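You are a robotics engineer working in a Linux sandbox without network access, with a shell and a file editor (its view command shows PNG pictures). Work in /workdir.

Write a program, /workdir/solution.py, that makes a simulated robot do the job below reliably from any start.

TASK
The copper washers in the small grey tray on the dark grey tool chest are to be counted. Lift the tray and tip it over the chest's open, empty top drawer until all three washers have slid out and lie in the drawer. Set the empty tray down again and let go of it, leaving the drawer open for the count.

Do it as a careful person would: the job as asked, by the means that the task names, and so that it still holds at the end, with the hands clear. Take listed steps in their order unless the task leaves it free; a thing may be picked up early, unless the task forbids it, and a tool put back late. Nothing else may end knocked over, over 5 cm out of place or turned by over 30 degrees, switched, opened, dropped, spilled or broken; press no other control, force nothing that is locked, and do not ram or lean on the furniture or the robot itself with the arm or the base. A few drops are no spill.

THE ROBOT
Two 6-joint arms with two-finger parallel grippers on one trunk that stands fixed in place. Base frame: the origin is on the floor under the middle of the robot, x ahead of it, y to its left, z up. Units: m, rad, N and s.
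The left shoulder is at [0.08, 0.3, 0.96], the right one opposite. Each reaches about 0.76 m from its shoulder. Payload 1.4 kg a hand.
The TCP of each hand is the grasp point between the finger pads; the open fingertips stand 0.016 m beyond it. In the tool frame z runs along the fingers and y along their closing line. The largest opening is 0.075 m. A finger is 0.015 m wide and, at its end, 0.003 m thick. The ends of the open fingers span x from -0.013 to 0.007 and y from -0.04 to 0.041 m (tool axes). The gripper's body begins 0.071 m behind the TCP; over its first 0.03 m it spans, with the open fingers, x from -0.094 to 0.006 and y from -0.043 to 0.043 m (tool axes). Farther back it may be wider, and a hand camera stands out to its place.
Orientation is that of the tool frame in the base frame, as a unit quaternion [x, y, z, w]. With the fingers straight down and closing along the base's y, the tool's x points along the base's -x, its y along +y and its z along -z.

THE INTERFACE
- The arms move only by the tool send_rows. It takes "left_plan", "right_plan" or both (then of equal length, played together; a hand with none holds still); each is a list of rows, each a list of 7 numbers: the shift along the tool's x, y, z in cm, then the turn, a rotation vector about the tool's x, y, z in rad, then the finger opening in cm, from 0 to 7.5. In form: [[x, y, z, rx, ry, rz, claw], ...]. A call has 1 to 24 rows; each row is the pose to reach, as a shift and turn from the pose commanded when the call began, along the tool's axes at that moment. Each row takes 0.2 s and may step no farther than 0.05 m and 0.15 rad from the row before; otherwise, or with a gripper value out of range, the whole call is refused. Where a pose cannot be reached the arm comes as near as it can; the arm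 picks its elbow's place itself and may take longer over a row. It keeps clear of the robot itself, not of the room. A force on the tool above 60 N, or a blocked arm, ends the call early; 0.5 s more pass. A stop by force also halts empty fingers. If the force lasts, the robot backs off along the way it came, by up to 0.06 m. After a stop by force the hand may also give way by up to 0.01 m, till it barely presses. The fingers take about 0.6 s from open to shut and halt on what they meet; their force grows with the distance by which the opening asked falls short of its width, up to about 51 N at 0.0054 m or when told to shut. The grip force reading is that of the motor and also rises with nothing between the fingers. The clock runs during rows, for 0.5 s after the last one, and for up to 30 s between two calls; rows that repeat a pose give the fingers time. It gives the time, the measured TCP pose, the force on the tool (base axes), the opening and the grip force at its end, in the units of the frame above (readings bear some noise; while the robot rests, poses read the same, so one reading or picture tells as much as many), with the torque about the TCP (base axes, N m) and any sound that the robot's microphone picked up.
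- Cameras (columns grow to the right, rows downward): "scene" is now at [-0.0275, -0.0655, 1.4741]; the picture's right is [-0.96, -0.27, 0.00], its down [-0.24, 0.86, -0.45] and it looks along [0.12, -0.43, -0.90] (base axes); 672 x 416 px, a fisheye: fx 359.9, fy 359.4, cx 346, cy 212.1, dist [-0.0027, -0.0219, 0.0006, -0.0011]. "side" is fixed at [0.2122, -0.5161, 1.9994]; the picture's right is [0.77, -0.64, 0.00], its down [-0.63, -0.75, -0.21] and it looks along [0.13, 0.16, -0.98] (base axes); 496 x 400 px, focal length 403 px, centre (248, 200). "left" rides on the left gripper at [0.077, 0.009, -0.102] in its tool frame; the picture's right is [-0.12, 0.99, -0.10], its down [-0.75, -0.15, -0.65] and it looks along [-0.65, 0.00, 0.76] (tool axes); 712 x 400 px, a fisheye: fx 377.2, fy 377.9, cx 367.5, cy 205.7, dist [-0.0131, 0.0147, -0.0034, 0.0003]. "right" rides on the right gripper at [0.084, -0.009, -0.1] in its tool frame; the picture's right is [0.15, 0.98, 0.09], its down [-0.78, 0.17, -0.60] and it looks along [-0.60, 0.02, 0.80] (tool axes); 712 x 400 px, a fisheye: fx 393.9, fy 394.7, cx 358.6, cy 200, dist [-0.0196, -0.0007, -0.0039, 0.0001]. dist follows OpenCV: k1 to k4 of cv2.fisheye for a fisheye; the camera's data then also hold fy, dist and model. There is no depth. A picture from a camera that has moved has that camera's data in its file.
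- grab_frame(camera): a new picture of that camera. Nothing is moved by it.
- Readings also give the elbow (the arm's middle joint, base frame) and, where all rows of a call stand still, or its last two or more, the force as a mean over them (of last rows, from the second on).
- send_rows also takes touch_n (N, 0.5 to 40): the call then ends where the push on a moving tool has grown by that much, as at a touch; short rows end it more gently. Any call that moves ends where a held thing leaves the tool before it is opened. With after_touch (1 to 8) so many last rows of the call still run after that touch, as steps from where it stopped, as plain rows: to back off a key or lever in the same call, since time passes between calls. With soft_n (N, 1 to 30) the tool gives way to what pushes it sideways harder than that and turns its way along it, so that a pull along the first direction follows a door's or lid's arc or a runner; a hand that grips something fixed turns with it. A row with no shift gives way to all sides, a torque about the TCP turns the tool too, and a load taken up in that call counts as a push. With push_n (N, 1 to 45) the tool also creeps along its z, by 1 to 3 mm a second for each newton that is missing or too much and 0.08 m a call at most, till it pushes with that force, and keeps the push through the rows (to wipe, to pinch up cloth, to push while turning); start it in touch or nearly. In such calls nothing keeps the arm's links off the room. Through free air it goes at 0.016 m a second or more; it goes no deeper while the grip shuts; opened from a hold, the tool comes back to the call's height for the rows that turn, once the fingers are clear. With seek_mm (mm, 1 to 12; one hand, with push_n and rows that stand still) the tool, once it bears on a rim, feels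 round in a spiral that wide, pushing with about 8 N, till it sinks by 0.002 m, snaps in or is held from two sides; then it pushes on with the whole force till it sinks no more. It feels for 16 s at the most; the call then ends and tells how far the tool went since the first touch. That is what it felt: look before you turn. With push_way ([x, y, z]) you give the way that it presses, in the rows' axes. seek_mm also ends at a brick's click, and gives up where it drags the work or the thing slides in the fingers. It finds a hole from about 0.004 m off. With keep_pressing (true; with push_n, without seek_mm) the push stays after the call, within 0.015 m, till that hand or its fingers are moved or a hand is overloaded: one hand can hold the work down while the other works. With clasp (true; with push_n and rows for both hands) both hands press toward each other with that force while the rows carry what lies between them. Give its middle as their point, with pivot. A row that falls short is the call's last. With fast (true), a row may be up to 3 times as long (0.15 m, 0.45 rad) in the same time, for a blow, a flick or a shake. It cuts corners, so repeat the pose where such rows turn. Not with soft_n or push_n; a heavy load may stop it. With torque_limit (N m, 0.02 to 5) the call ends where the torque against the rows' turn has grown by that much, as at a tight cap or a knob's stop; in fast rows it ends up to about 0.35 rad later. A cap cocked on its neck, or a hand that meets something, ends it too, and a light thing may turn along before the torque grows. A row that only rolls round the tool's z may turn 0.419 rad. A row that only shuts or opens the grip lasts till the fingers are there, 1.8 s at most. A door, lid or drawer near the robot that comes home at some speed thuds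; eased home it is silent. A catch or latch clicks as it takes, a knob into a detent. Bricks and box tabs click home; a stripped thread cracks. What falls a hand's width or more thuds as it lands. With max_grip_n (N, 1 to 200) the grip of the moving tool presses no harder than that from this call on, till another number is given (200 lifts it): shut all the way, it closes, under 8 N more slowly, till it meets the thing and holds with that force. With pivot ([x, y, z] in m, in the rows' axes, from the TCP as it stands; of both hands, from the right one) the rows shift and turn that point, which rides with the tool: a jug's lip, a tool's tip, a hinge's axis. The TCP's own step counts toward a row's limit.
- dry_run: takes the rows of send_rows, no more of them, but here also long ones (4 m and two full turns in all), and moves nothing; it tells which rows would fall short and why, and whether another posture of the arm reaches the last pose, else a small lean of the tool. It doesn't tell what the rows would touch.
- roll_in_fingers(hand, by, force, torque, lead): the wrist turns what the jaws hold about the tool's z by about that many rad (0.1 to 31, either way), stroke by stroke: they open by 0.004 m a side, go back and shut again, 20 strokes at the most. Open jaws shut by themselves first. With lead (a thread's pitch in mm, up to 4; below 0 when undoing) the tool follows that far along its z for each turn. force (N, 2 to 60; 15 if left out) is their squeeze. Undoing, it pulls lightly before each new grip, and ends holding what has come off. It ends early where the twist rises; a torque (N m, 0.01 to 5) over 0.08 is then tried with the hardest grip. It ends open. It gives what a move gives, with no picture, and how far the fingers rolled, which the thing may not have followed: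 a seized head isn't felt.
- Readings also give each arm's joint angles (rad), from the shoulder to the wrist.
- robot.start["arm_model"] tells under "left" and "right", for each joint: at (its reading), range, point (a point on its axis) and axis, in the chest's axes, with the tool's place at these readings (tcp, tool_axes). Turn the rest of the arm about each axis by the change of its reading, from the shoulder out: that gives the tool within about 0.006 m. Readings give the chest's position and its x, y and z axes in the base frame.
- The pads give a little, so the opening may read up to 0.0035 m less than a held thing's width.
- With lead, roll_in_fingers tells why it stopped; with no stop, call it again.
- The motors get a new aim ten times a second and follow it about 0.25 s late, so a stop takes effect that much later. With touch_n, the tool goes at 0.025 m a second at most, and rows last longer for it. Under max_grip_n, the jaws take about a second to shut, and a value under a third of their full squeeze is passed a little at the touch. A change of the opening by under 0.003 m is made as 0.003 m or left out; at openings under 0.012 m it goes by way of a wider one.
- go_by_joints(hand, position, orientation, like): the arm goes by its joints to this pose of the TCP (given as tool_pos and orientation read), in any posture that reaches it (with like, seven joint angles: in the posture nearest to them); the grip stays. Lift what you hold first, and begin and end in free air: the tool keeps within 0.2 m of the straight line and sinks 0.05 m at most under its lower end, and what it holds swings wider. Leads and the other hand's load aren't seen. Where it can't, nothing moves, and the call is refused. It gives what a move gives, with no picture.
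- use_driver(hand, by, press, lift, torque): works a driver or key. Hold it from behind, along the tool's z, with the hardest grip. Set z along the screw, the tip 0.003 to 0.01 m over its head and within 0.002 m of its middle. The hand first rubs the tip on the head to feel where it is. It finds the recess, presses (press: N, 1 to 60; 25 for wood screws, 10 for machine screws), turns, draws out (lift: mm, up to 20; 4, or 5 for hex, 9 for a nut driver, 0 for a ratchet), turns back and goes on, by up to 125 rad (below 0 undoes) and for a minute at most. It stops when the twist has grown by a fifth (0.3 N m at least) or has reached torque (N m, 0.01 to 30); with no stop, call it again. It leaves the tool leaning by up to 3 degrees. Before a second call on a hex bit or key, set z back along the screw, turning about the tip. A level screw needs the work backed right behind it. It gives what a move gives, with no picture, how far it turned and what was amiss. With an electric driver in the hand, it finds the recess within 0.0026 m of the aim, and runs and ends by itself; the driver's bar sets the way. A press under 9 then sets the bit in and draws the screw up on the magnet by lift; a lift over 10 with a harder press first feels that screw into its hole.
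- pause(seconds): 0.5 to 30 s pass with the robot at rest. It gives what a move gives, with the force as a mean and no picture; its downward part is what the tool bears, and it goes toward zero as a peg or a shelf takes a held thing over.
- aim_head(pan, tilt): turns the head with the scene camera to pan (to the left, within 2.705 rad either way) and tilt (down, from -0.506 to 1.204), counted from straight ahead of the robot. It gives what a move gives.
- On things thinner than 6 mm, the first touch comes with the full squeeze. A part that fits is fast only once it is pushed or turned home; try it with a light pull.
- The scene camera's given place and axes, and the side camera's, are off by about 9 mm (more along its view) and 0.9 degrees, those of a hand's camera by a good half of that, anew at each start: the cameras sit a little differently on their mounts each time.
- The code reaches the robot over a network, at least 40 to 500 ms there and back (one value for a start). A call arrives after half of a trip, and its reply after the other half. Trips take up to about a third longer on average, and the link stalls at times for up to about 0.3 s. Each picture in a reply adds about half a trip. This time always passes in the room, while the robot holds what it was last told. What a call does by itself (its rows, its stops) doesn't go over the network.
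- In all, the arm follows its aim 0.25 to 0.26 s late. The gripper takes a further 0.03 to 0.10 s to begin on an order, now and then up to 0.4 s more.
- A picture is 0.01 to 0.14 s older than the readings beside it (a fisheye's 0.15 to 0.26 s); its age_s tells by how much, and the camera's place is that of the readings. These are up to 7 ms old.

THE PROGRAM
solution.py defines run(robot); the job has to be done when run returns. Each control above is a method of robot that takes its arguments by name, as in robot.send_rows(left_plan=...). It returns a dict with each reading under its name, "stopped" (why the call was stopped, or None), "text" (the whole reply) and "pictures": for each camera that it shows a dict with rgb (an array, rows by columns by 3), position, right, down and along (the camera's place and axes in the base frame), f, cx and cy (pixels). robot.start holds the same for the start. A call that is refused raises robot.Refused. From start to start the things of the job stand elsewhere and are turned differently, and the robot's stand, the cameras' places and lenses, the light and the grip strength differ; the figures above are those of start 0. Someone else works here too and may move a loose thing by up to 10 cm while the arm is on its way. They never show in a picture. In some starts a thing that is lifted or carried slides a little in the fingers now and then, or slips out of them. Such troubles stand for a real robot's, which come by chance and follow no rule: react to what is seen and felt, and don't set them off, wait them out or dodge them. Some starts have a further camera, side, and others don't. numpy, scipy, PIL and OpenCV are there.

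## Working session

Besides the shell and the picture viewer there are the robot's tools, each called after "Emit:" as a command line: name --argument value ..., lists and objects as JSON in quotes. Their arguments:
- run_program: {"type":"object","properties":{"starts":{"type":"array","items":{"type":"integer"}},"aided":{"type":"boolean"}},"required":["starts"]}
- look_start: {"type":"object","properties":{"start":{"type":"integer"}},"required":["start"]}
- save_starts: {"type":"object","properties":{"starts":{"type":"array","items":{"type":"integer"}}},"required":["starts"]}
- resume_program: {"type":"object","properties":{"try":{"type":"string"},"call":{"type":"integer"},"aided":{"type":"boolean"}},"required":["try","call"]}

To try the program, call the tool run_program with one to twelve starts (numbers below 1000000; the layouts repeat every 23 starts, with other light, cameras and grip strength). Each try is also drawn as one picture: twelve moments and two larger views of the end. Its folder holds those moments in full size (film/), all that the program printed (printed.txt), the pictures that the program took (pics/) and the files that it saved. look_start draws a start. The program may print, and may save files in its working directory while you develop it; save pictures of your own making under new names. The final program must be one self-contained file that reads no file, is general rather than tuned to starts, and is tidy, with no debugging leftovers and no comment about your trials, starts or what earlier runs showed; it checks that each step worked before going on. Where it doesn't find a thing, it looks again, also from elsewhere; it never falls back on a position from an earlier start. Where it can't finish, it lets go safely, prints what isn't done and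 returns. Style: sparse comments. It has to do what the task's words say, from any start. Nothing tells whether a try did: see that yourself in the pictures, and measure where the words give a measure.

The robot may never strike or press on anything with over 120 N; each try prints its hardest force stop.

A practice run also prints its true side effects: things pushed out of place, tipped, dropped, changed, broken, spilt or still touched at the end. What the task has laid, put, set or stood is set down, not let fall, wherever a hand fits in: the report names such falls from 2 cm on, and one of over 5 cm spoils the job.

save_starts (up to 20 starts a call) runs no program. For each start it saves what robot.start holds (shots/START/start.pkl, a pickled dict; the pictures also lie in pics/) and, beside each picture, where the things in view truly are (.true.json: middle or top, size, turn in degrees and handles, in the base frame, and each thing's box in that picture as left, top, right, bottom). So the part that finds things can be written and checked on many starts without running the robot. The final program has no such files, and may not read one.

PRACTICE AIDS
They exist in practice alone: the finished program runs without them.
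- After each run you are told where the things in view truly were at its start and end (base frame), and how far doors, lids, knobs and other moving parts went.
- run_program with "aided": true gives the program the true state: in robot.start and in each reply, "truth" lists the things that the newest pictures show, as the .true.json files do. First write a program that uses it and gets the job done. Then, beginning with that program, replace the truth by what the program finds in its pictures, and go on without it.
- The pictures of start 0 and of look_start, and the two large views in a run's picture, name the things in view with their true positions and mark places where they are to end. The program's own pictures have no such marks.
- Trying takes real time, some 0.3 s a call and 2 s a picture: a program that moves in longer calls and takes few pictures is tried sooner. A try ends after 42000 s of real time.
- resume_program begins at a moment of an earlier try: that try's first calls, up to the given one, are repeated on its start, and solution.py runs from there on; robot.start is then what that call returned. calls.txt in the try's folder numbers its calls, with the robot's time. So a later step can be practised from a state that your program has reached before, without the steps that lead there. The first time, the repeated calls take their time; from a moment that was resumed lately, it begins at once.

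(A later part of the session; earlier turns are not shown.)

View /workdir/dev/m1.png

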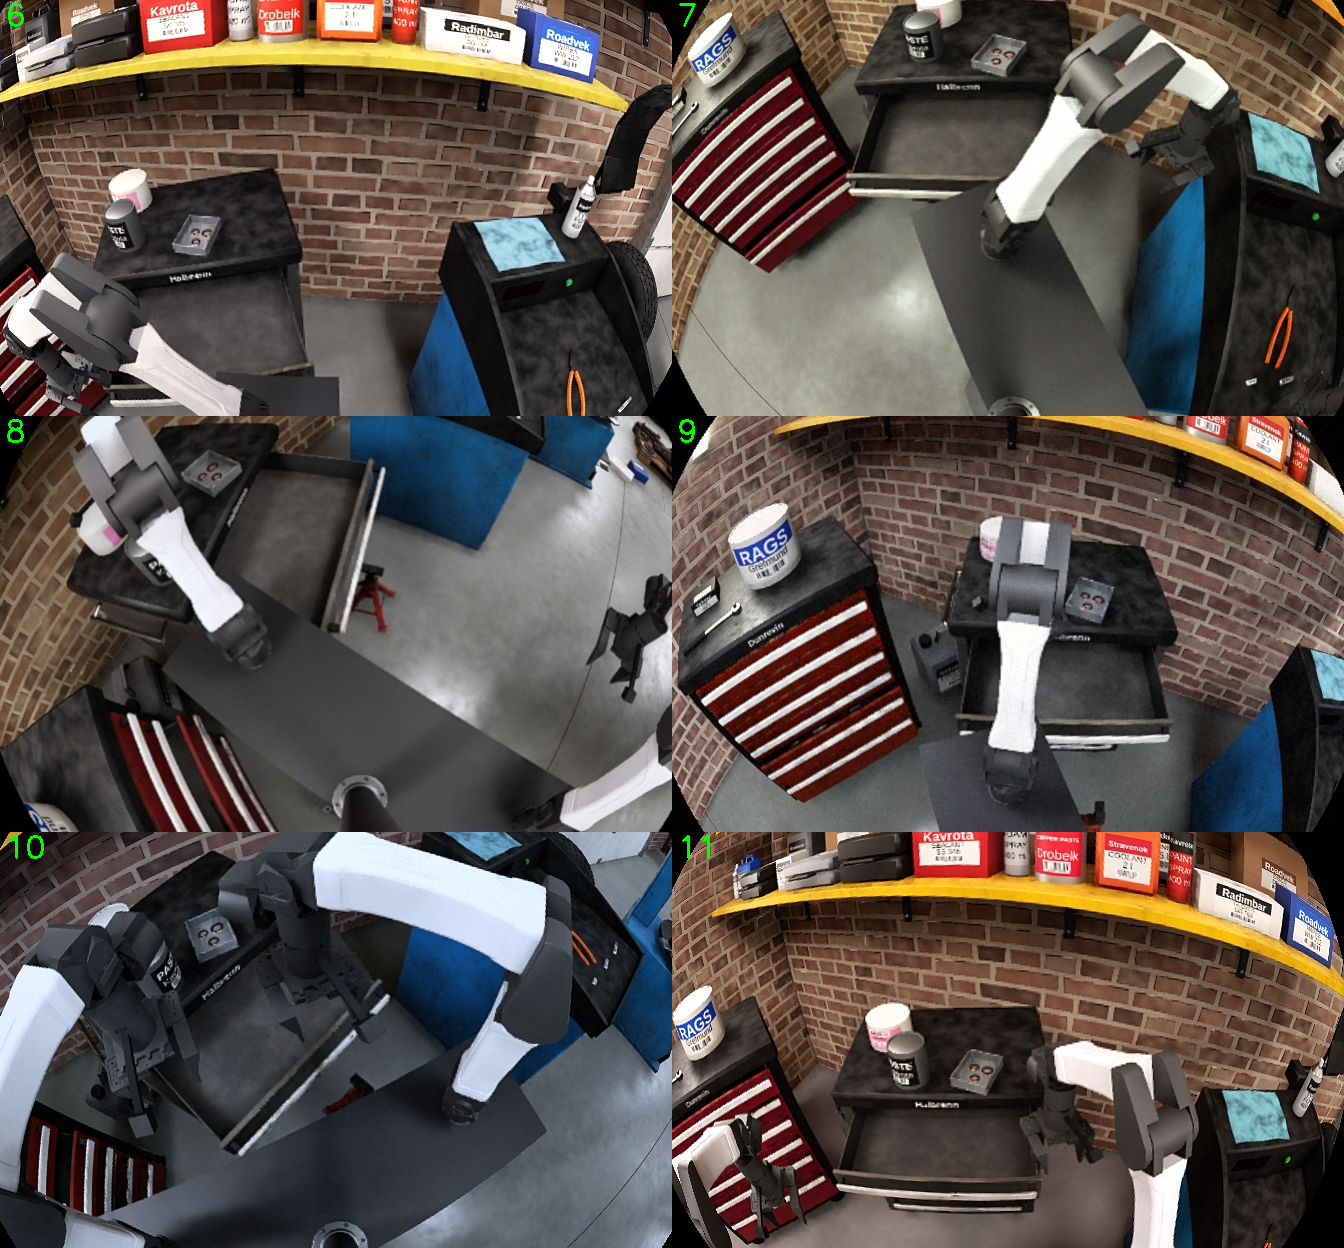

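View /workdir/dev/m2.png

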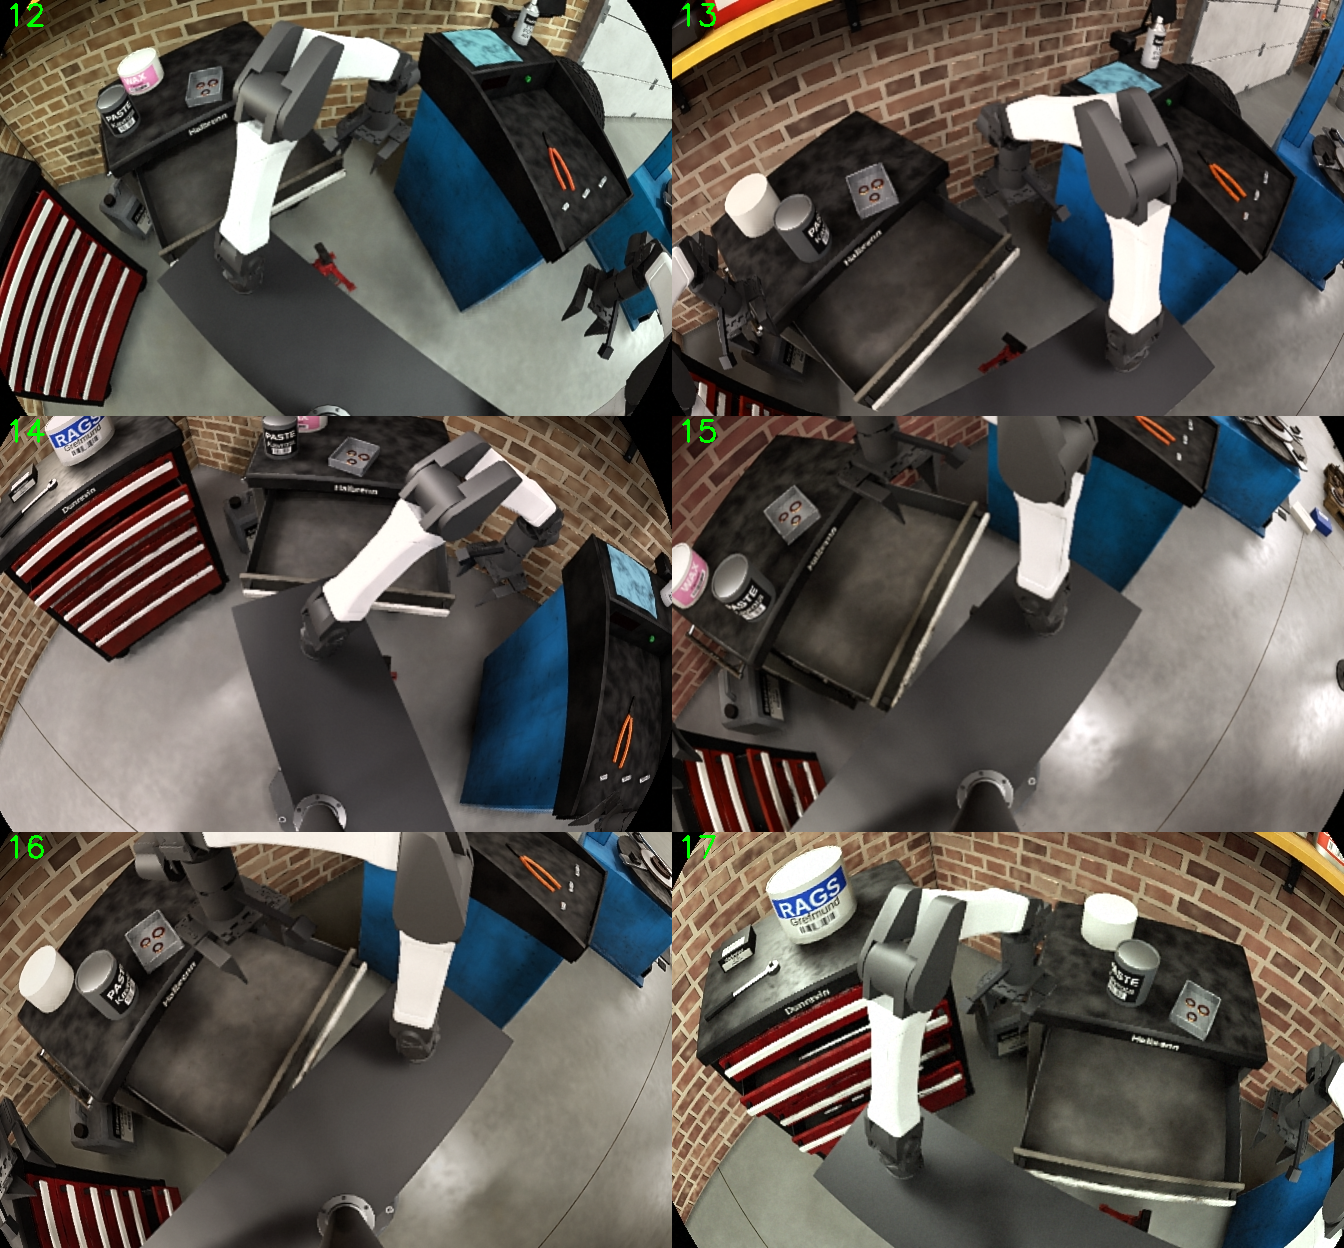

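```bash
cd /workdir && python3 - <<'E'
import pickle,cv2,numpy as np,json
np.set_printoptions(precision=2,suppress=True,linewidth=200)
for s in list(range(23))+[24,31]:
    d=pickle.load(open(f'shots/{s}/start.pkl','rb'))
    print(s,*[np.array(d[k]) for k in('left_tool_pos','left_joint angles','right_tool_pos','right_joint angles')],d['pictures']['scene']['f'],d['pictures']['left']['f'])
print([x for x in json.load(open('shots/20/pics/000_scene.true.json'))['things'] if x['name']=='paste tin'])
ims=[]
for s,c in [(20,'scene'),(20,'left'),(1,'left'),(9,'left')]:
    im=cv2.imread(f'shots/{s}/pics/000_{c}.png'); im=cv2.resize(im,(712,400)); cv2.putText(im,str(s),(5,25),0,1,(0,255,0),2); ims.append(im)
cv2.imwrite('dev/m.png',np.vstack([np.hstack(ims[i:i+2]) for i in (0,2)]))
E
```

```text
0 [0.4  0.3  0.89] [ 0.    0.46  0.    1.63  1.05  1.58 -0.01] [ 0.39 -0.3   0.88] [ 0.    0.47  0.    1.63  1.05  1.58 -0.01] 359.9 377.2
1 [0.19 0.63 0.88] [-1.08  0.43  0.    1.69  1.02  1.58 -1.08] [ 0.4  -0.3   0.88] [ 0.    0.47  0.    1.63  1.04  1.58 -0.01] 383.6 348.8
2 [0.4  0.3  0.89] [-0.    0.47  0.    1.63  1.05  1.58 -0.01] [ 0.4  -0.3   0.88] [-0.01  0.47  0.    1.63  1.04  1.58 -0.  ] 376.0 373.7
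3 [0.4  0.3  0.89] [-0.01  0.46  0.    1.63  1.04  1.56 -0.01] [ 0.4  -0.3   0.88] [-0.01  0.47  0.    1.63  1.04  1.56 -0.01] 362.3 374.8
4 [0.39 0.3  0.89] [ 0.01  0.46  0.    1.61  1.08  1.58 -0.01] [ 0.4  -0.3   0.88] [-0.01  0.47  0.    1.63  1.04  1.58 -0.01] 377.9 367.2
5 [0.3  0.3  1.03] [ 0.    0.09  0.    1.55  1.52  1.58 -0.  ] [ 0.29 -0.17  1.03] [0.45 0.14 0.   1.48 1.52 1.56 0.45] 386.9 367.6
6 [0.4  0.3  0.89] [ 0.    0.47  0.    1.63  1.04  1.57 -0.01] [ 0.4  -0.3   0.88] [-0.    0.47  0.    1.63  1.04  1.56 -0.01] 374.9 375.2
7 [0.4  0.3  0.89] [ 0.    0.46  0.    1.63  1.04  1.56 -0.01] [ 0.4  -0.3   0.88] [-0.    0.47  0.    1.63  1.04  1.58 -0.01] 365.6 360.2
8 [0.09 0.64 0.99] [-1.36  0.29  0.    1.46  1.38  1.57 -1.36] [ 0.4  -0.3   0.88] [-0.    0.47  0.    1.63  1.04  1.58 -0.01] 366.4 383.7
9 [0.19 0.63 0.88] [-1.08  0.43  0.    1.69  1.02  1.58 -1.08] [ 0.4  -0.3   0.88] [-0.    0.47  0.    1.63  1.04  1.58 -0.01] 367.9 392.7
10 [0.25 0.1  1.03] [0.7  0.16 0.   1.45 1.53 1.56 0.7 ] [ 0.24 -0.13  1.03] [0.65 0.06 0.   1.56 1.52 1.56 0.65] 364.6 364.5
11 [0.4  0.3  0.88] [-0.    0.47  0.    1.63  1.05  1.57 -0.01] [ 0.4  -0.3   0.88] [ 0.01  0.47  0.    1.63  1.04  1.58 -0.  ] 374.3 399.6
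12 [0.4  0.3  0.89] [-0.    0.47  0.    1.63  1.04  1.58 -0.01] [ 0.4  -0.3   0.88] [ 0.    0.47  0.    1.63  1.04  1.58 -0.  ] 344.3 371.1
13 [0.4  0.3  0.89] [-0.    0.47  0.    1.62  1.05  1.56 -0.01] [ 0.39 -0.3   0.88] [ 0.01  0.47  0.    1.63  1.06  1.58 -0.01] 361.3 365.6
14 [0.4  0.3  0.88] [-0.    0.47  0.    1.63  1.04  1.56 -0.01] [ 0.4  -0.3   0.88] [-0.    0.47  0.    1.63  1.04  1.58 -0.01] 354.1 379.6
15 [0.31 0.3  1.03] [ 0.01  0.09  0.    1.53  1.53  1.58 -0.  ] [ 0.3  -0.27  1.03] [0.12 0.03 0.   1.58 1.5  1.57 0.12] 376.0 370.6
16 [0.31 0.3  1.03] [-0.    0.08  0.    1.53  1.53  1.57 -0.  ] [ 0.28 -0.18  1.03] [0.41 0.07 0.   1.54 1.53 1.56 0.41] 383.8 360.6
17 [0.4  0.3  0.89] [-0.01  0.46  0.    1.63  1.04  1.58 -0.01] [ 0.4  -0.3   0.88] [ 0.01  0.47  0.    1.63  1.04  1.58 -0.01] 376.4 369.8
18 [0.26 0.09 1.03] [0.71 0.18 0.   1.42 1.53 1.58 0.71] [ 0.3  -0.16  1.03] [0.46 0.15 0.   1.44 1.53 1.58 0.46] 368.2 374.4
19 [0.3  0.3  1.03] [ 0.01  0.08  0.    1.53  1.54  1.57 -0.01] [ 0.27 -0.19  1.03] [0.4  0.04 0.   1.57 1.53 1.56 0.4 ] 387.0 388.7
20 [0.19 0.63 0.88] [-1.08  0.43  0.    1.7   1.02  1.58 -1.08] [ 0.4  -0.3   0.88] [-0.    0.47  0.    1.63  1.05  1.58 -0.01] 366.1 392.2
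21 [0.4  0.3  0.89] [-0.    0.46  0.    1.63  1.05  1.56 -0.01] [ 0.4  -0.3   0.88] [ 0.    0.47  0.    1.63  1.04  1.57 -0.01] 382.5 384.8
22 [0.39 0.3  0.89] [-0.    0.46  0.    1.61  1.08  1.58 -0.01] [ 0.4  -0.3   0.88] [ 0.01  0.47  0.    1.63  1.04  1.58 -0.01] 360.0 389.7
24 [0.19 0.63 0.88] [-1.08  0.43  0.    1.69  1.02  1.58 -1.08] [ 0.4  -0.3   0.88] [ 0.    0.47  0.    1.63  1.04  1.58 -0.01] 372.0 384.8
31 [0.09 0.64 0.99] [-1.36  0.29  0.    1.47  1.38  1.57 -1.36] [ 0.4  -0.3   0.88] [-0.    0.47  0.    1.63  1.04  1.58 -0.01] 355.2 390.3
[{'name': 'paste tin', 'centre': [0.221, 0.832, 0.897], 'size': [0.097, 0.097, 0.12], 'yaw': -45.0, 'tilt': 90, 'foot_top_z': [0.849, 0.945], 'box': [395, 28, 434, 73]}]
```

View /workdir/dev/m.png

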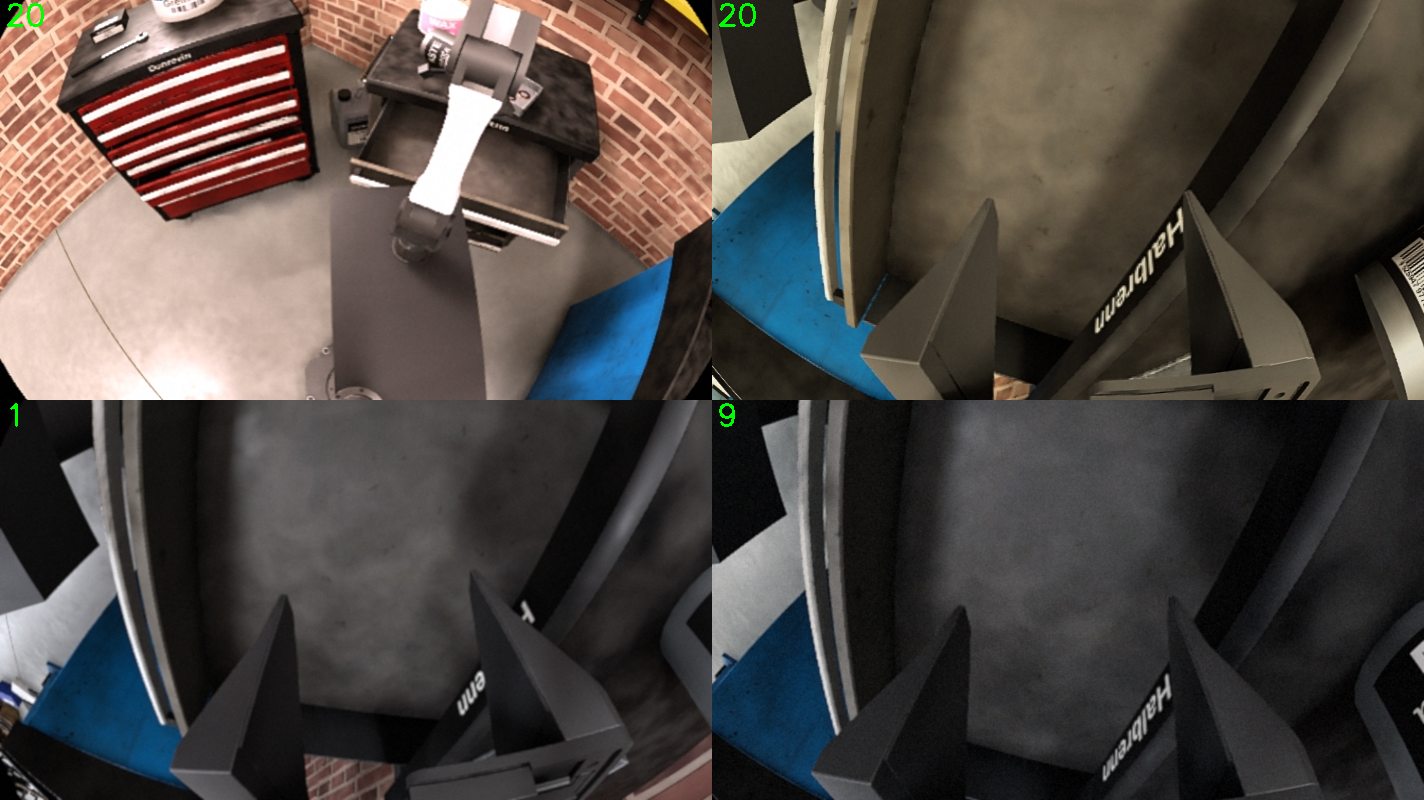

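```bash
cd /workdir && cat > dev/kin.py <<'E'
import numpy as np
import cv2
from scipy.spatial.transform import Rotation as Rot

UP = np.array([0.0, 0.0, 1.0])
MOVING = [0, 1, 3, 4, 5, 6]


def turn(axis, angle):
    return Rot.from_rotvec(np.multiply.outer(angle, axis)).as_matrix()


def heading(yaw):
    return np.stack([np.cos(yaw), np.sin(yaw), np.zeros_like(yaw)], -1)


def wrap(angle, period=2 * np.pi):
    return (angle + period / 2) % period - period / 2


def dot(a, b):
    return (a * b).sum(-1)


class Kinematics:
    """Closed-form model of one arm: a yaw joint, three pitch joints, wrist yaw and roll."""

    def __init__(self, start, hand):
        model = start["arm_model"][hand]
        self.axes = np.array(model["axis"])[MOVING]
        self.axes /= np.linalg.norm(self.axes, axis=1, keepdims=True)
        self.points = np.array(model["point"])[MOVING] + start["chest position"]
        self.at = np.array(model["at"])[MOVING]
        self.low, self.high = np.array(model["range"])[MOVING].T
        self.tcp = np.array(model["tcp"]) + start["chest position"]
        self.tool = Rot.from_matrix(np.array(model["tool_axes"]).T).as_matrix()
        p, a = self.points, self.axes
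        across = a[1]
        out = np.cross(across, UP)
        s = np.linalg.lstsq(np.c_[a[4], -a[5]], p[5] - p[4], rcond=None)[0]
        wrist = p[5] + s[1] * a[5]
        self.base = np.r_[p[0, :2], p[1, 2]]
        self.offset = (p[1] - p[0]) @ out
        chain = np.diff([p[1], p[2], p[3], wrist], axis=0)
        self.links = np.hypot(chain @ out, chain[:, 2])
        self.wrist = (wrist - self.tcp) @ self.tool
        self.signs = np.sign([a[0, 2], -a[1] @ across, -a[2] @ across, -a[3] @ across,
                              a[4] @ np.cross(chain[2], across), a[5] @ self.tool[:, 2]])
        self.zero = 0.0
        self.zero = self.at - self.solve(self.tcp, self.tool)[0]

    def pose(self, joints):
        pos, rot = self.tcp, self.tool
        for i in reversed(range(6)):
            step = turn(self.axes[i], joints[i] - self.at[i])
            pos, rot = self.points[i] + step @ (pos - self.points[i]), step @ rot
        return pos, rot

    def solve(self, pos, rot):
        """Joints, spare reach (m) and the places of shoulder, elbow and both wrist joints."""
        upper, fore, short = self.links
        wrist = pos + rot @ self.wrist
        yaw = np.arctan2(wrist[..., 1] - self.base[1], wrist[..., 0] - self.base[0])
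        out, across = heading(yaw), heading(yaw + np.pi / 2)
        x, z = rot[..., 0], rot[..., 2]
        pitch = np.arctan2(z[..., 2], dot(z, out))
        pitch = wrap(pitch + 1.0) - 1.0
        link = out * np.cos(pitch)[..., None] + UP * np.sin(pitch)[..., None]
        hinge = np.cross(across, link)
        swing = np.arcsin(np.clip(dot(z, across), -1, 1))
        roll = np.arctan2(dot(np.cross(hinge, x), z), dot(hinge, x))
        shoulder = self.base + self.offset * out
        knuckle = wrist - short * link
        span = knuckle - shoulder
        length = np.linalg.norm(span, axis=-1)
        bend = np.arccos(np.clip((length ** 2 - upper ** 2 - fore ** 2) / (2 * upper * fore), -1, 1))
        rise = (np.arctan2(span[..., 2], dot(span, out))
                + np.arctan2(fore * np.sin(bend), upper + fore * np.cos(bend)))
        elbow = shoulder + upper * (out * np.cos(rise)[..., None] + UP * np.sin(rise)[..., None])
        joints = np.stack([yaw, rise, -bend, pitch - rise + bend, swing, roll], -1) * self.signs + self.zero
        return joints, upper + fore - length, np.stack([shoulder, elbow, knuckle, wrist], -2)

    def slack(self, joints):
        return np.minimum(joints - self.low, self.high - joints).min(-1)
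E
cd dev && python3 - <<'E'
from kin import *
import pickle
np.set_printoptions(precision=4,suppress=True,linewidth=200)
for s in (0,8,10):
  d=pickle.load(open(f'../shots/{s}/start.pkl','rb'))
  for h in('left','right'):
    k=Kinematics(d,h); print(h,k.base,k.offset,k.links,k.wrist,k.signs,k.zero)
    rng=np.random.default_rng(0);e=[]
    for i in range(200):
        q=k.at+rng.uniform(-.5,.5,6)*[1,1,1,1,2,3]
        p,R=k.pose(q); e.append(np.abs(k.solve(p,R)[0]-q))
    print(np.median(e,0),np.max(e,0))
    d2=pickle.load(open(f'../shots/18/start.pkl','rb'))
    p,R=k.pose(np.array(d2[h+'_joint angles'])[MOVING]); print(p-d2[h+'_tool_pos'],(Rot.from_matrix(R).inv()*Rot.from_quat(d2[h+'_orientation'])).as_rotvec())
E
```

```text
left [0.06   0.3    0.9601] 0.02000023999872002 [0.264  0.2522 0.074 ] [-0.044  -0.     -0.1663] [-1. -1. -1. -1.  1. -1.] [-0.      1.5706  0.2404 -0.2404  1.5707 -0.    ]
[0.     0.     0.0001 0.0001 0.     0.    ] [0.     0.0001 0.0002 0.0003 0.0001 0.0001]
[ 0.0001  0.0001 -0.0001] [0.0018 0.0003 0.001 ]
right [ 0.06   -0.3     0.9601] 0.020000246398551892 [0.264  0.2522 0.074 ] [-0.044  -0.     -0.1662] [ 1. -1. -1. -1. -1.  1.] [-0.0001  1.5707  0.2401 -0.24    1.5708 -0.    ]
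[0.     0.     0.0001 0.0001 0.     0.    ] [0.0001 0.0002 0.0003 0.0004 0.0001 0.0002]
[-0.0001 -0.     -0.    ] [-0.0015 -0.0013  0.    ]
left [0.0601 0.3    0.96  ] 0.02002422166788123 [0.264  0.2522 0.074 ] [-0.044  -0.     -0.1663] [-1. -1. -1. -1.  1. -1.] [-0.0001  1.5707  0.2403 -0.2402  1.5708 -0.0002]
[0.     0.     0.0001 0.     0.     0.    ] [0.0001 0.0002 0.0003 0.0002 0.0002 0.0001]
[ 0.0002  0.0001 -0.0002] [0.0017 0.0003 0.0011]
right [ 0.0601 -0.3     0.96  ] 0.019999870401259702 [0.264  0.2522 0.0741] [-0.044  -0.     -0.1663] [ 1. -1. -1. -1. -1.  1.] [ 0.      1.5707  0.2405 -0.2404  1.5709  0.    ]
[0. 0. 0. 0. 0. 0.] [0.0001 0.0001 0.0002 0.0002 0.0001 0.0001]
[ 0.     -0.     -0.0001] [-0.0015 -0.0013 -0.    ]
left [0.06   0.2999 0.96  ] 0.020012485141045228 [0.264  0.2523 0.074 ] [-0.044  -0.     -0.1663] [-1. -1. -1. -1.  1. -1.] [ 0.      1.5711  0.2399 -0.2404  1.5707 -0.0001]
[0.     0.     0.0001 0.0001 0.     0.    ] [0.0001 0.0001 0.0004 0.0004 0.0001 0.0002]
[ 0.0001  0.0001 -0.0002] [0.0019 0.0003 0.0011]
right [ 0.06   -0.3001  0.96  ] 0.020041165136248176 [0.264  0.2523 0.0739] [-0.044  -0.0001 -0.1663] [ 1. -1. -1. -1. -1.  1.] [ 0.0001  1.571   0.2399 -0.2403  1.5708 -0.0001]
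[0.     0.     0.0001 0.0001 0.     0.    ] [0.0002 0.0001 0.0003 0.0002 0.0002 0.0002]
[-0.0001 -0.0002 -0.0001] [-0.0016 -0.0014 -0.0002]
```

```bash
cd /workdir && cat > dev/arm0.py <<'E'


import pickle
class Arm:
    def __init__(self, robot, hand):
        self.robot, self.hand = robot, hand
        self.kin = Kinematics(robot.start, hand)
        self.read(robot.start)
        self.aim = self.pos, self.rot
        self.claw = 7.5

    def read(self, reply):
        self.reply = reply
        self.pos = np.array(reply[self.hand + "_tool_pos"])
        self.rot = Rot.from_quat(reply[self.hand + "_orientation"]).as_matrix()
        self.gap = reply[self.hand + "_finger_gap"]
        self.force = np.array(reply[self.hand + "_force"])

    def follow(self, poses, **options):
        for i in range(0, len(poses), 24):
            part = poses[i:i + 24]
            pos, rot = self.aim
            rows = [[*map(float, 100 * (p - pos) @ rot), *map(float, Rot.from_matrix(rot.T @ r).as_rotvec()), self.claw]
                    for p, r in part]
            self.read(self.robot.send_rows(**{self.hand + "_plan": rows}, **options))
            self.aim = part[-1]
            print(self.hand, self.reply['clock'], 'err', np.round(1000*(self.pos-self.aim[0]),1), np.round(np.degrees(Rot.from_matrix(self.rot@self.aim[1].T).as_rotvec()),1), self.force, self.gap, self.reply[self.hand+'_grasp_force'], self.reply['stopped'], list(self.reply['pictures']))

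    def line(self, pos, rot=None, step=0.03, **options):
        p0, r0 = self.aim
        rot = r0 if rot is None else rot
        rv = Rot.from_matrix(rot @ r0.T).as_rotvec()
        n = max(1, int(np.ceil(max(np.linalg.norm(pos - p0) / step, np.linalg.norm(rv) / 0.12))))
        self.follow([(p0 + t * (pos - p0), turn(rv, t) @ r0) for t in np.arange(1, n + 1) / n], **options)

    def swing(self, pos, rot):
        q0, q1 = self.kin.solve(*self.aim)[0], self.kin.solve(pos, rot)[0]
        print('goal', q1.round(2), self.kin.solve(pos, rot)[1], self.kin.slack(q1))
        for n in range(1, 200):
            poses = [self.kin.pose(q0 + t * (q1 - q0)) for t in np.arange(n + 1) / n]
            if all(np.linalg.norm(a[0] - b[0]) < 0.04 and Rot.from_matrix(a[1].T @ b[1]).magnitude() < 0.13 for a, b in zip(poses, poses[1:])):
                break
        self.follow(poses[1:])

    def grip(self, claw, **options):
        self.claw = claw
        self.follow([self.aim] * 3, **options)

def tool_axes(yaw, lean):
    u = heading(yaw)
    z = u * np.sin(lean) - UP * np.cos(lean)
    y = heading(yaw + np.pi / 2)
    return np.stack([np.cross(y, z), y, z], -1)
E
cat > dev/exp1.py <<'E'

def run(robot):
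    T = {t['name']: t for t in robot.start['truth']}
    tray = T['bolt tray']; c = np.array(tray['centre']); yaw = np.radians(tray['yaw']); top = tray['foot_top_z'][0]
    u, n = heading(yaw), heading(yaw + np.pi/2)
    R, L = Arm(robot, 'right'), Arm(robot, 'left')
    r = robot.aim_head(pan=float(np.arctan2(c[1], c[0])), tilt=0.9); print(r['text'], list(r['pictures']), list(r))
    r = robot.grab_frame(camera='scene'); print(r['text'], list(r))
    rot = tool_axes(yaw, np.radians(45))
    g = np.r_[c[:2], top + 0.024] - 0.03*u - 0.0485*n
    R.line(R.pos + [0,0,0.1])
    R.swing(g + [0,0,0.14] - 0.08*u, tool_axes(yaw, np.radians(25)))
    print(R.reply['text'])
    robot.grab_frame(camera='right')
    R.swing(g + [0,0,0.07] - 0.04*u, rot)
    robot.grab_frame(camera='right')
    R.grip(3.0)
    R.line(g + [0,0,0.04])
    robot.grab_frame(camera='right')
    robot.grab_frame(camera='scene')
    L.line(L.pos + [0,0,0.1])
    L.swing(np.array([0.45,0.17,0.97]), tool_axes(-np.pi/2, np.radians(45)))
    robot.grab_frame(camera='left')
    R.line(R.aim[0] + (g + [0,0,0.04] - R.pos))
    R.line(R.aim[0] + (g - R.pos), step=0.01)
    robot.grab_frame(camera='right')
    robot.grab_frame(camera='left')
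    R.grip(0)
    r = robot.grab_frame(camera='right'); print([t for t in r['truth'] if t['name']=='bolt tray'])
    R.line(R.aim[0] + [0,0,0.06], step=0.01)
    r = robot.grab_frame(camera='right'); print([t for t in r['truth'] if t['name']=='bolt tray'], R.pos)
    R.line(R.aim[0] + [-0.12,0,0.02])
    robot.grab_frame(camera='left')
    robot.grab_frame(camera='scene')
    robot.grab_frame(camera='side')
E
cat dev/kin.py dev/arm0.py dev/exp1.py > solution.py
```

```text
(no output)
```

Emit:
run_program --starts '[3]' --aided true

```text
start 3: the program ran to its end; ended at 26 s after 26 calls; force stops 0; side effects: bolt tray is still touched; picture: runs/003_start3/film.png
truly, at the start (base frame, m): bolt tray middle [0.641, -0.03, 0.853], turned -1.0 degrees; grey chest first drawer inside top [0.419, -0.065, 0.687], turned -69.0 degrees; sealing washer middle [0.621, -0.029, 0.843], turned -1.0 degrees; sealing washer middle [0.662, -0.012, 0.843], turned -1.0 degrees; sealing washer middle [0.661, -0.05, 0.843], turned -1.0 degrees; paste tin middle [0.593, 0.123, 0.898], turned -44.0 degrees; grey chest first drawer middle [0.381, -0.079, 0.712], slid to 0.2934 (shut 0.0, open 0.312); wax tub middle [0.708, 0.265, 0.883], turned -65.0 degrees
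truly, at the end (base frame, m): bolt tray middle [0.514, -0.043, 0.902], turned -1.0 degrees; grey chest first drawer inside top [0.419, -0.065, 0.687], turned -69.0 degrees; sealing washer middle [0.493, -0.045, 0.894], turned 0.0 degrees; sealing washer middle [0.533, -0.027, 0.89], turned 0.0 degrees; sealing washer middle [0.533, -0.065, 0.893], turned 0.0 degrees; paste tin middle [0.593, 0.123, 0.898], turned -44.0 degrees; grey chest first drawer middle [0.381, -0.079, 0.712], slid to 0.2934 (shut 0.0, open 0.312); wax tub middle [0.708, 0.265, 0.883], turned -65.0 degrees; grey chest second drawer middle [0.655, 0.026, 0.612], slid to 0.0 (shut 0.0, open 0.312)
truly, parts that move: grey chest first drawer slides from 0 (shut) to 312 (open) mm: 293.4 at the start, 293.4 to 293.4 on the way, 293.4 at the end; grey chest second drawer slides from 0 (shut) to 312 (open) mm: 0 at the start, 0 to 0 on the way, 0 at the end; grey chest third drawer slides from 0 (shut) to 312 (open) mm: 0 at the start, 0 to 0 on the way, 0 at the end
ght_joint angles', 'right_elbow', 'chest position', 'chest axes', 'head pan, tilt', 'truth', 'pictures']
taken ['stopped', 'text', 'taken', 'truth', 'pictures']
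right 3.2 err [-1.2 -0.3 -5.9] [ 0.   0.7 -0.1] [-0.3 -0.2 -2.1] 0.0749 0.0 None []
goal [0.47 1.01 0.24 1.5  1.77 0.45] -0.009644874674587633 0.03521766419448946
right 5.3 err [0.7 0.9 6.4] [ 0.6 -1.   0.3] [-0.8 -0.6  0.8] 0.0749 0.0 None []
clock: 5.3
left_tool_pos: [0.3982, 0.3016, 0.8856]
left_orientation: [-0.002, 1.0, -0.005, 0.004]
left_force: [-0.7, 0.6, -0.2]
left_moment: [0.0, -0.04, 0.0]
left_finger_gap: 0.0749
left_grasp_force: 0.0
left_joint angles: [-0.009, 0.464, 0.0, 1.627, 1.044, 1.56, -0.005]
left_elbow: [0.1979, 0.3012, 1.196]
right_tool_pos: [0.5236, -0.0794, 1.0032]
right_orientation: [0.007, 0.974, 0.004, 0.225]
right_force: [-0.8, -0.6, 0.8]
right_moment: [0.02, -0.03, 0.0]
right_finger_gap: 0.0749
right_grasp_force: 0.0
right_joint angles: [0.471, 0.958, 0.0, 0.318, 1.452, 1.766, 0.445]
right_elbow: [0.2698, -0.1931, 1.112]
right joints allow a turn about the tool's z of: [1.571, 0.0]
chest position: [-0.0001, -0.0, 0.96]
chest axes: [[1.0, 0.0, 0.0], [0.0, 1.0, 0.0], [0.0, 0.0, 1.0]]
head pan, tilt: [-0.047, 0.901]
goal [0.49 0.65 1.29 0.48 1.92 0.37] 0.06934801345289121 1.056579452441677
right 7.0 err [3.4 0.9 2. ] [ 0.3 -0.3 -0.4] [10.2  4.9  3.2] 0.0749 0.0 None []
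right 8.8 err [ 0.9 -1.2 -4.4] [-0.1  0.3 -0.2] [3.  0.6 0.2] 0.03 0.1 None []
right 9.9 err [-2.3  0.5  4.8] [ 0.3 -0.4  0. ] [-11.8  -5.2  -2.8] 0.03 0.0 None []
left 12.1 err [-0.5  0.1 -5.6] [-0.   0.7 -0. ] [-2.2  0.5 -2.7] 0.0749 0.1 None []
goal [ 0.11  0.44  1.4   1.19  0.79 -1.41] 0.08424910794871016 0.34242255417696454
left 15.7 err [0.4 2.1 1.5] [ 0.5 -0.1  0.3] [5.1 1.4 1.1] 0.0749 0.1 None []
right 17.0 err [-2.4  1.6  4.1] [ 0.1 -0.3  0.1] [-0.4  0.4 -0.1] 0.03 0.1 None []
right 18.5 err [0.  3.4 9.5] [ 0.3 -0.6 -0.1] [0.3 0.2 2.8] 0.03 0.1 None []
right 20.7 err [2.1 5.3 9.6] [ 1.  -1.3  0.2] [0.8 0.8 2.7] 0.0026 51.9 None []
[{'name': 'bolt tray', 'centre': [0.642, -0.03, 0.853], 'size': [0.13, 0.1, 0.03], 'yaw': 0.0, 'tilt': 0, 'foot_top_z': [0.838, 0.868]}]
right 22.9 err [ -9.5  -1.  -26. ] [-1.4  3.2  0.3] [ 4.6  1.5 -3. ] 0.0024 52.0 None []
[{'name': 'bolt tray', 'centre': [0.629, -0.037, 0.871], 'size': [0.13, 0.1, 0.03], 'yaw': -1.0, 'tilt': 6, 'foot_top_z': [0.847, 0.894]}] [ 0.6031 -0.0806  0.8919]
right 24.9 err [ -7.2  -3.6 -15.7] [-1.9  2.9  0.5] [6.8 3.9 0.2] 0.0024 52.0 None []
```

```bash
cd /workdir && ls runs/003_start3 runs/003_start3/*/ && cat runs/003_start3/calls.txt | cut -c1-150 | head -30; cat > dev/mont.py <<'E'
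import sys,cv2,numpy as np,os
def mont(files,out,cols=2,size=(712,400)):
    ims=[]
    for f in files:
        im=cv2.imread(f) if isinstance(f,str) else f
        im=cv2.resize(im,size,interpolation=cv2.INTER_AREA if im.shape[1]>size[0] else cv2.INTER_CUBIC)
        if isinstance(f,str): cv2.putText(im,os.path.basename(f),(5,18),0,.55,(0,255,0),1)
        ims.append(im)
    while len(ims)%cols: ims.append(ims[0]*0)
    cv2.imwrite(out,np.vstack([np.hstack(ims[i:i+cols]) for i in range(0,len(ims),cols)]))
if __name__=='__main__':
    mont(sys.argv[1:],'/workdir/dev/m.png')
E
python3 dev/mont.py $(ls runs/003_start3/pics/*right.png | tail -6)
```

```text
runs/003_start3:
calls.txt
film
film.png
pics
printed.txt
solution.py

runs/003_start3/film/:
00_0s.png
01_2s.png
02_2s.png
03_7s.png
04_10s.png
05_10s.png
06_16s.png
07_16s.png
08_21s.png
09_25s.png
10_25s.png
11_26s.png

runs/003_start3/pics/:
000_left.json
000_left.png
000_right.json
000_right.png
000_scene.json
000_scene.png
000_side.json
000_side.png
002_scene.json
002_scene.png
005_right.json
005_right.png
008_right.json
008_right.png
011_right.json
011_right.png
012_scene.json
012_scene.png
016_left.json
016_left.png
019_right.json
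019_right.png
020_left.json
020_left.png
022_right.json
022_right.png
025_right.json
025_right.png
027_left.json
027_left.png
028_scene.json
028_scene.png
029_side.json
029_side.png
1 1.4 s aim_head
2 1.6 s grab_frame
3 3.2 s send_rows
4 5.3 s send_rows
5 5.6 s grab_frame
6 7.0 s send_rows
7 7.2 s grab_frame
8 8.8 s send_rows
9 9.9 s send_rows
10 10.1 s grab_frame
11 10.4 s grab_frame
12 12.1 s send_rows
13 15.7 s send_rows
14 15.9 s grab_frame
15 17.0 s send_rows
16 18.5 s send_rows
17 18.7 s grab_frame
18 19.0 s grab_frame
19 20.7 s send_rows
20 20.9 s grab_frame
21 22.9 s send_rows
22 23.1 s grab_frame
23 24.9 s send_rows
24 25.1 s grab_frame
25 25.4 s grab_frame
26 25.8 s grab_frame
```

View /workdir/dev/m.png

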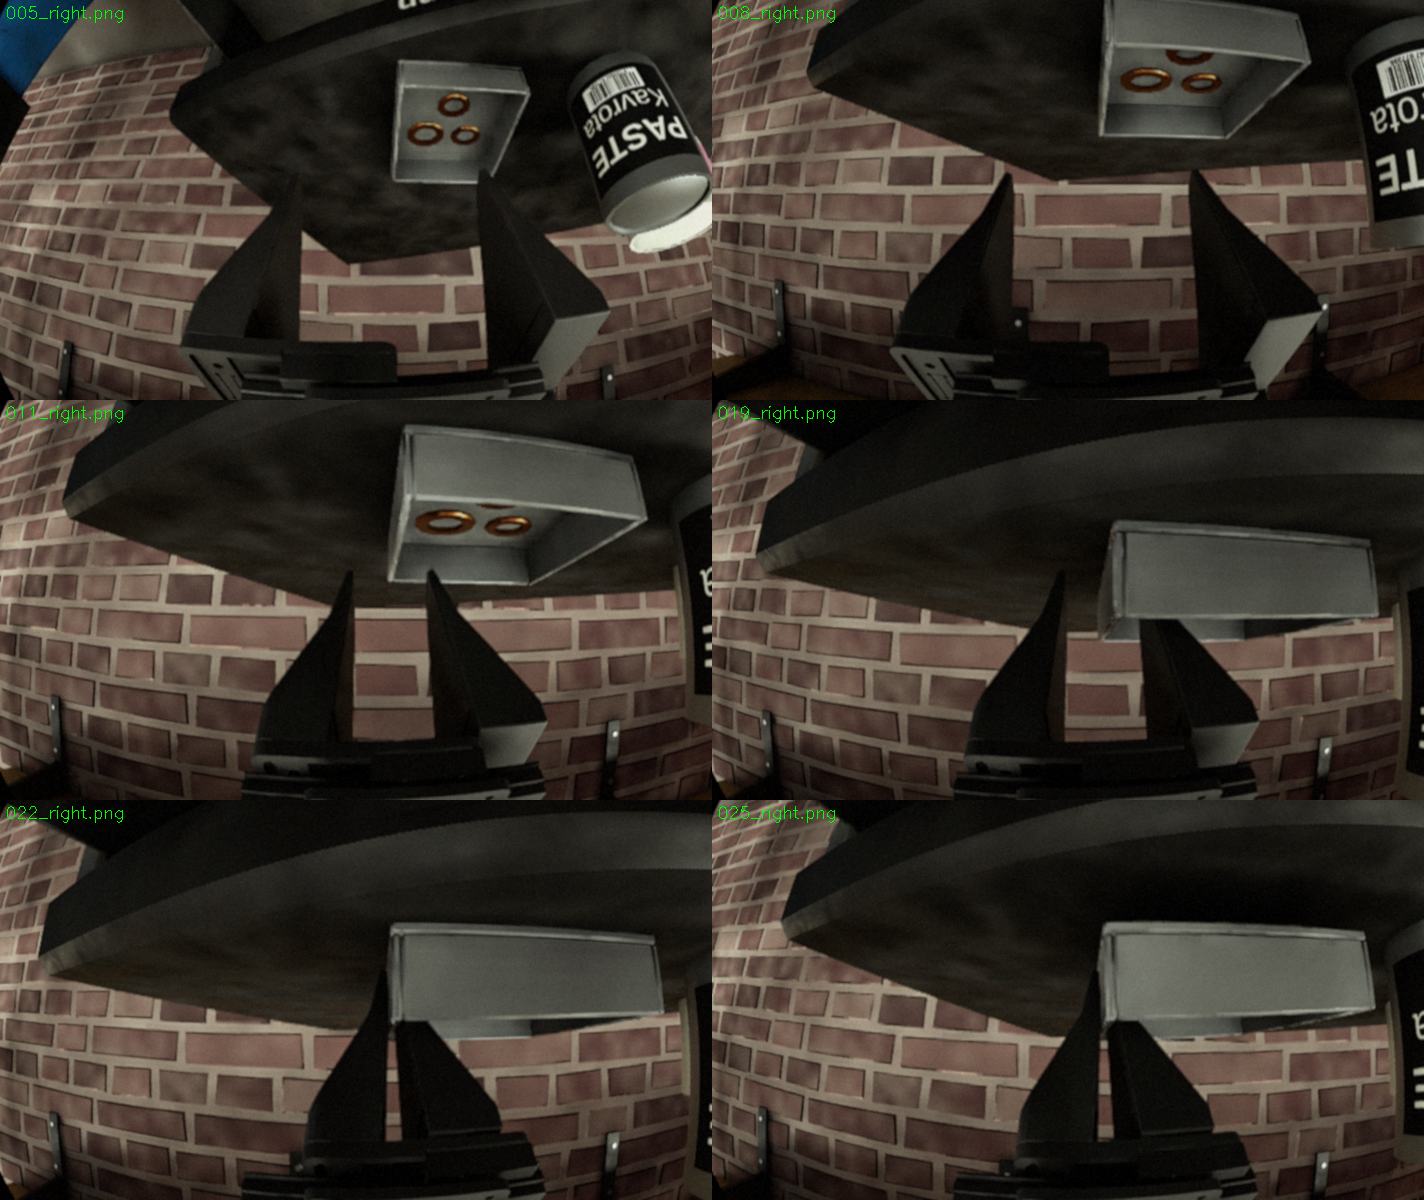

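```bash
cd /workdir && P=runs/003_start3/pics; python3 dev/mont.py $P/016_left.png $P/027_left.png $P/028_scene.png runs/003_start3/film/08_21s.png; python3 -c "
import cv2;print(cv2.imread('runs/003_start3/film/08_21s.png').shape,cv2.imread('runs/003_start3/film.png').shape)"; head -30 runs/003_start3/printed.txt | cut -c1-600 | tail -13; cat $P/011_right.json
```

```text
(400, 640, 3) (1000, 1280, 3)
chest position: [-0.0001, -0.0, 0.96]
chest axes: [[1.0, 0.0, 0.0], [0.0, 1.0, 0.0], [0.0, 0.0, 1.0]]
head pan, tilt: [-0.045, 0.901] [] ['stopped', 'text', 'clock', 'left_tool_pos', 'left_orientation', 'left_force', 'left_moment', 'left_finger_gap', 'left_grasp_force', 'left_joint angles', 'left_elbow', 'right_tool_pos', 'right_orientation', 'right_force', 'right_moment', 'right_finger_gap', 'right_grasp_force', 'right_joint angles', 'right_elbow', 'chest position', 'chest axes', 'head pan, tilt', 'truth', 'pictures']
taken ['stopped', 'text', 'taken', 'truth', 'pictures']
right 3.2 err [-1.2 -0.3 -5.9] [ 0.   0.7 -0.1] [-0.3 -0.2 -2.1] 0.0749 0.0 None []
goal [0.47 1.01 0.24 1.5  1.77 0.45] -0.009644874674587633 0.03521766419448946
right 5.3 err [0.7 0.9 6.4] [ 0.6 -1.   0.3] [-0.8 -0.6  0.8] 0.0749 0.0 None []
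clock: 5.3
left_tool_pos: [0.3982, 0.3016, 0.8856]
left_orientation: [-0.002, 1.0, -0.005, 0.004]
left_force: [-0.7, 0.6, -0.2]
left_moment: [0.0, -0.04, 0.0]
left_finger_gap: 0.0749
{"position": [0.4752, -0.0836, 0.9203], "right": [0.0121, 0.9997, 0.0202], "down": [0.1398, -0.0216, 0.9899], "along": [0.9901, -0.0092, -0.14], "f": 380.5, "cx": 377.4, "cy": 193.6, "fy": 381.3, "dist": [-0.0334, 0.0098, 0.0014, 0.0004], "model": "fisheye", "age_s": 0.221}
```

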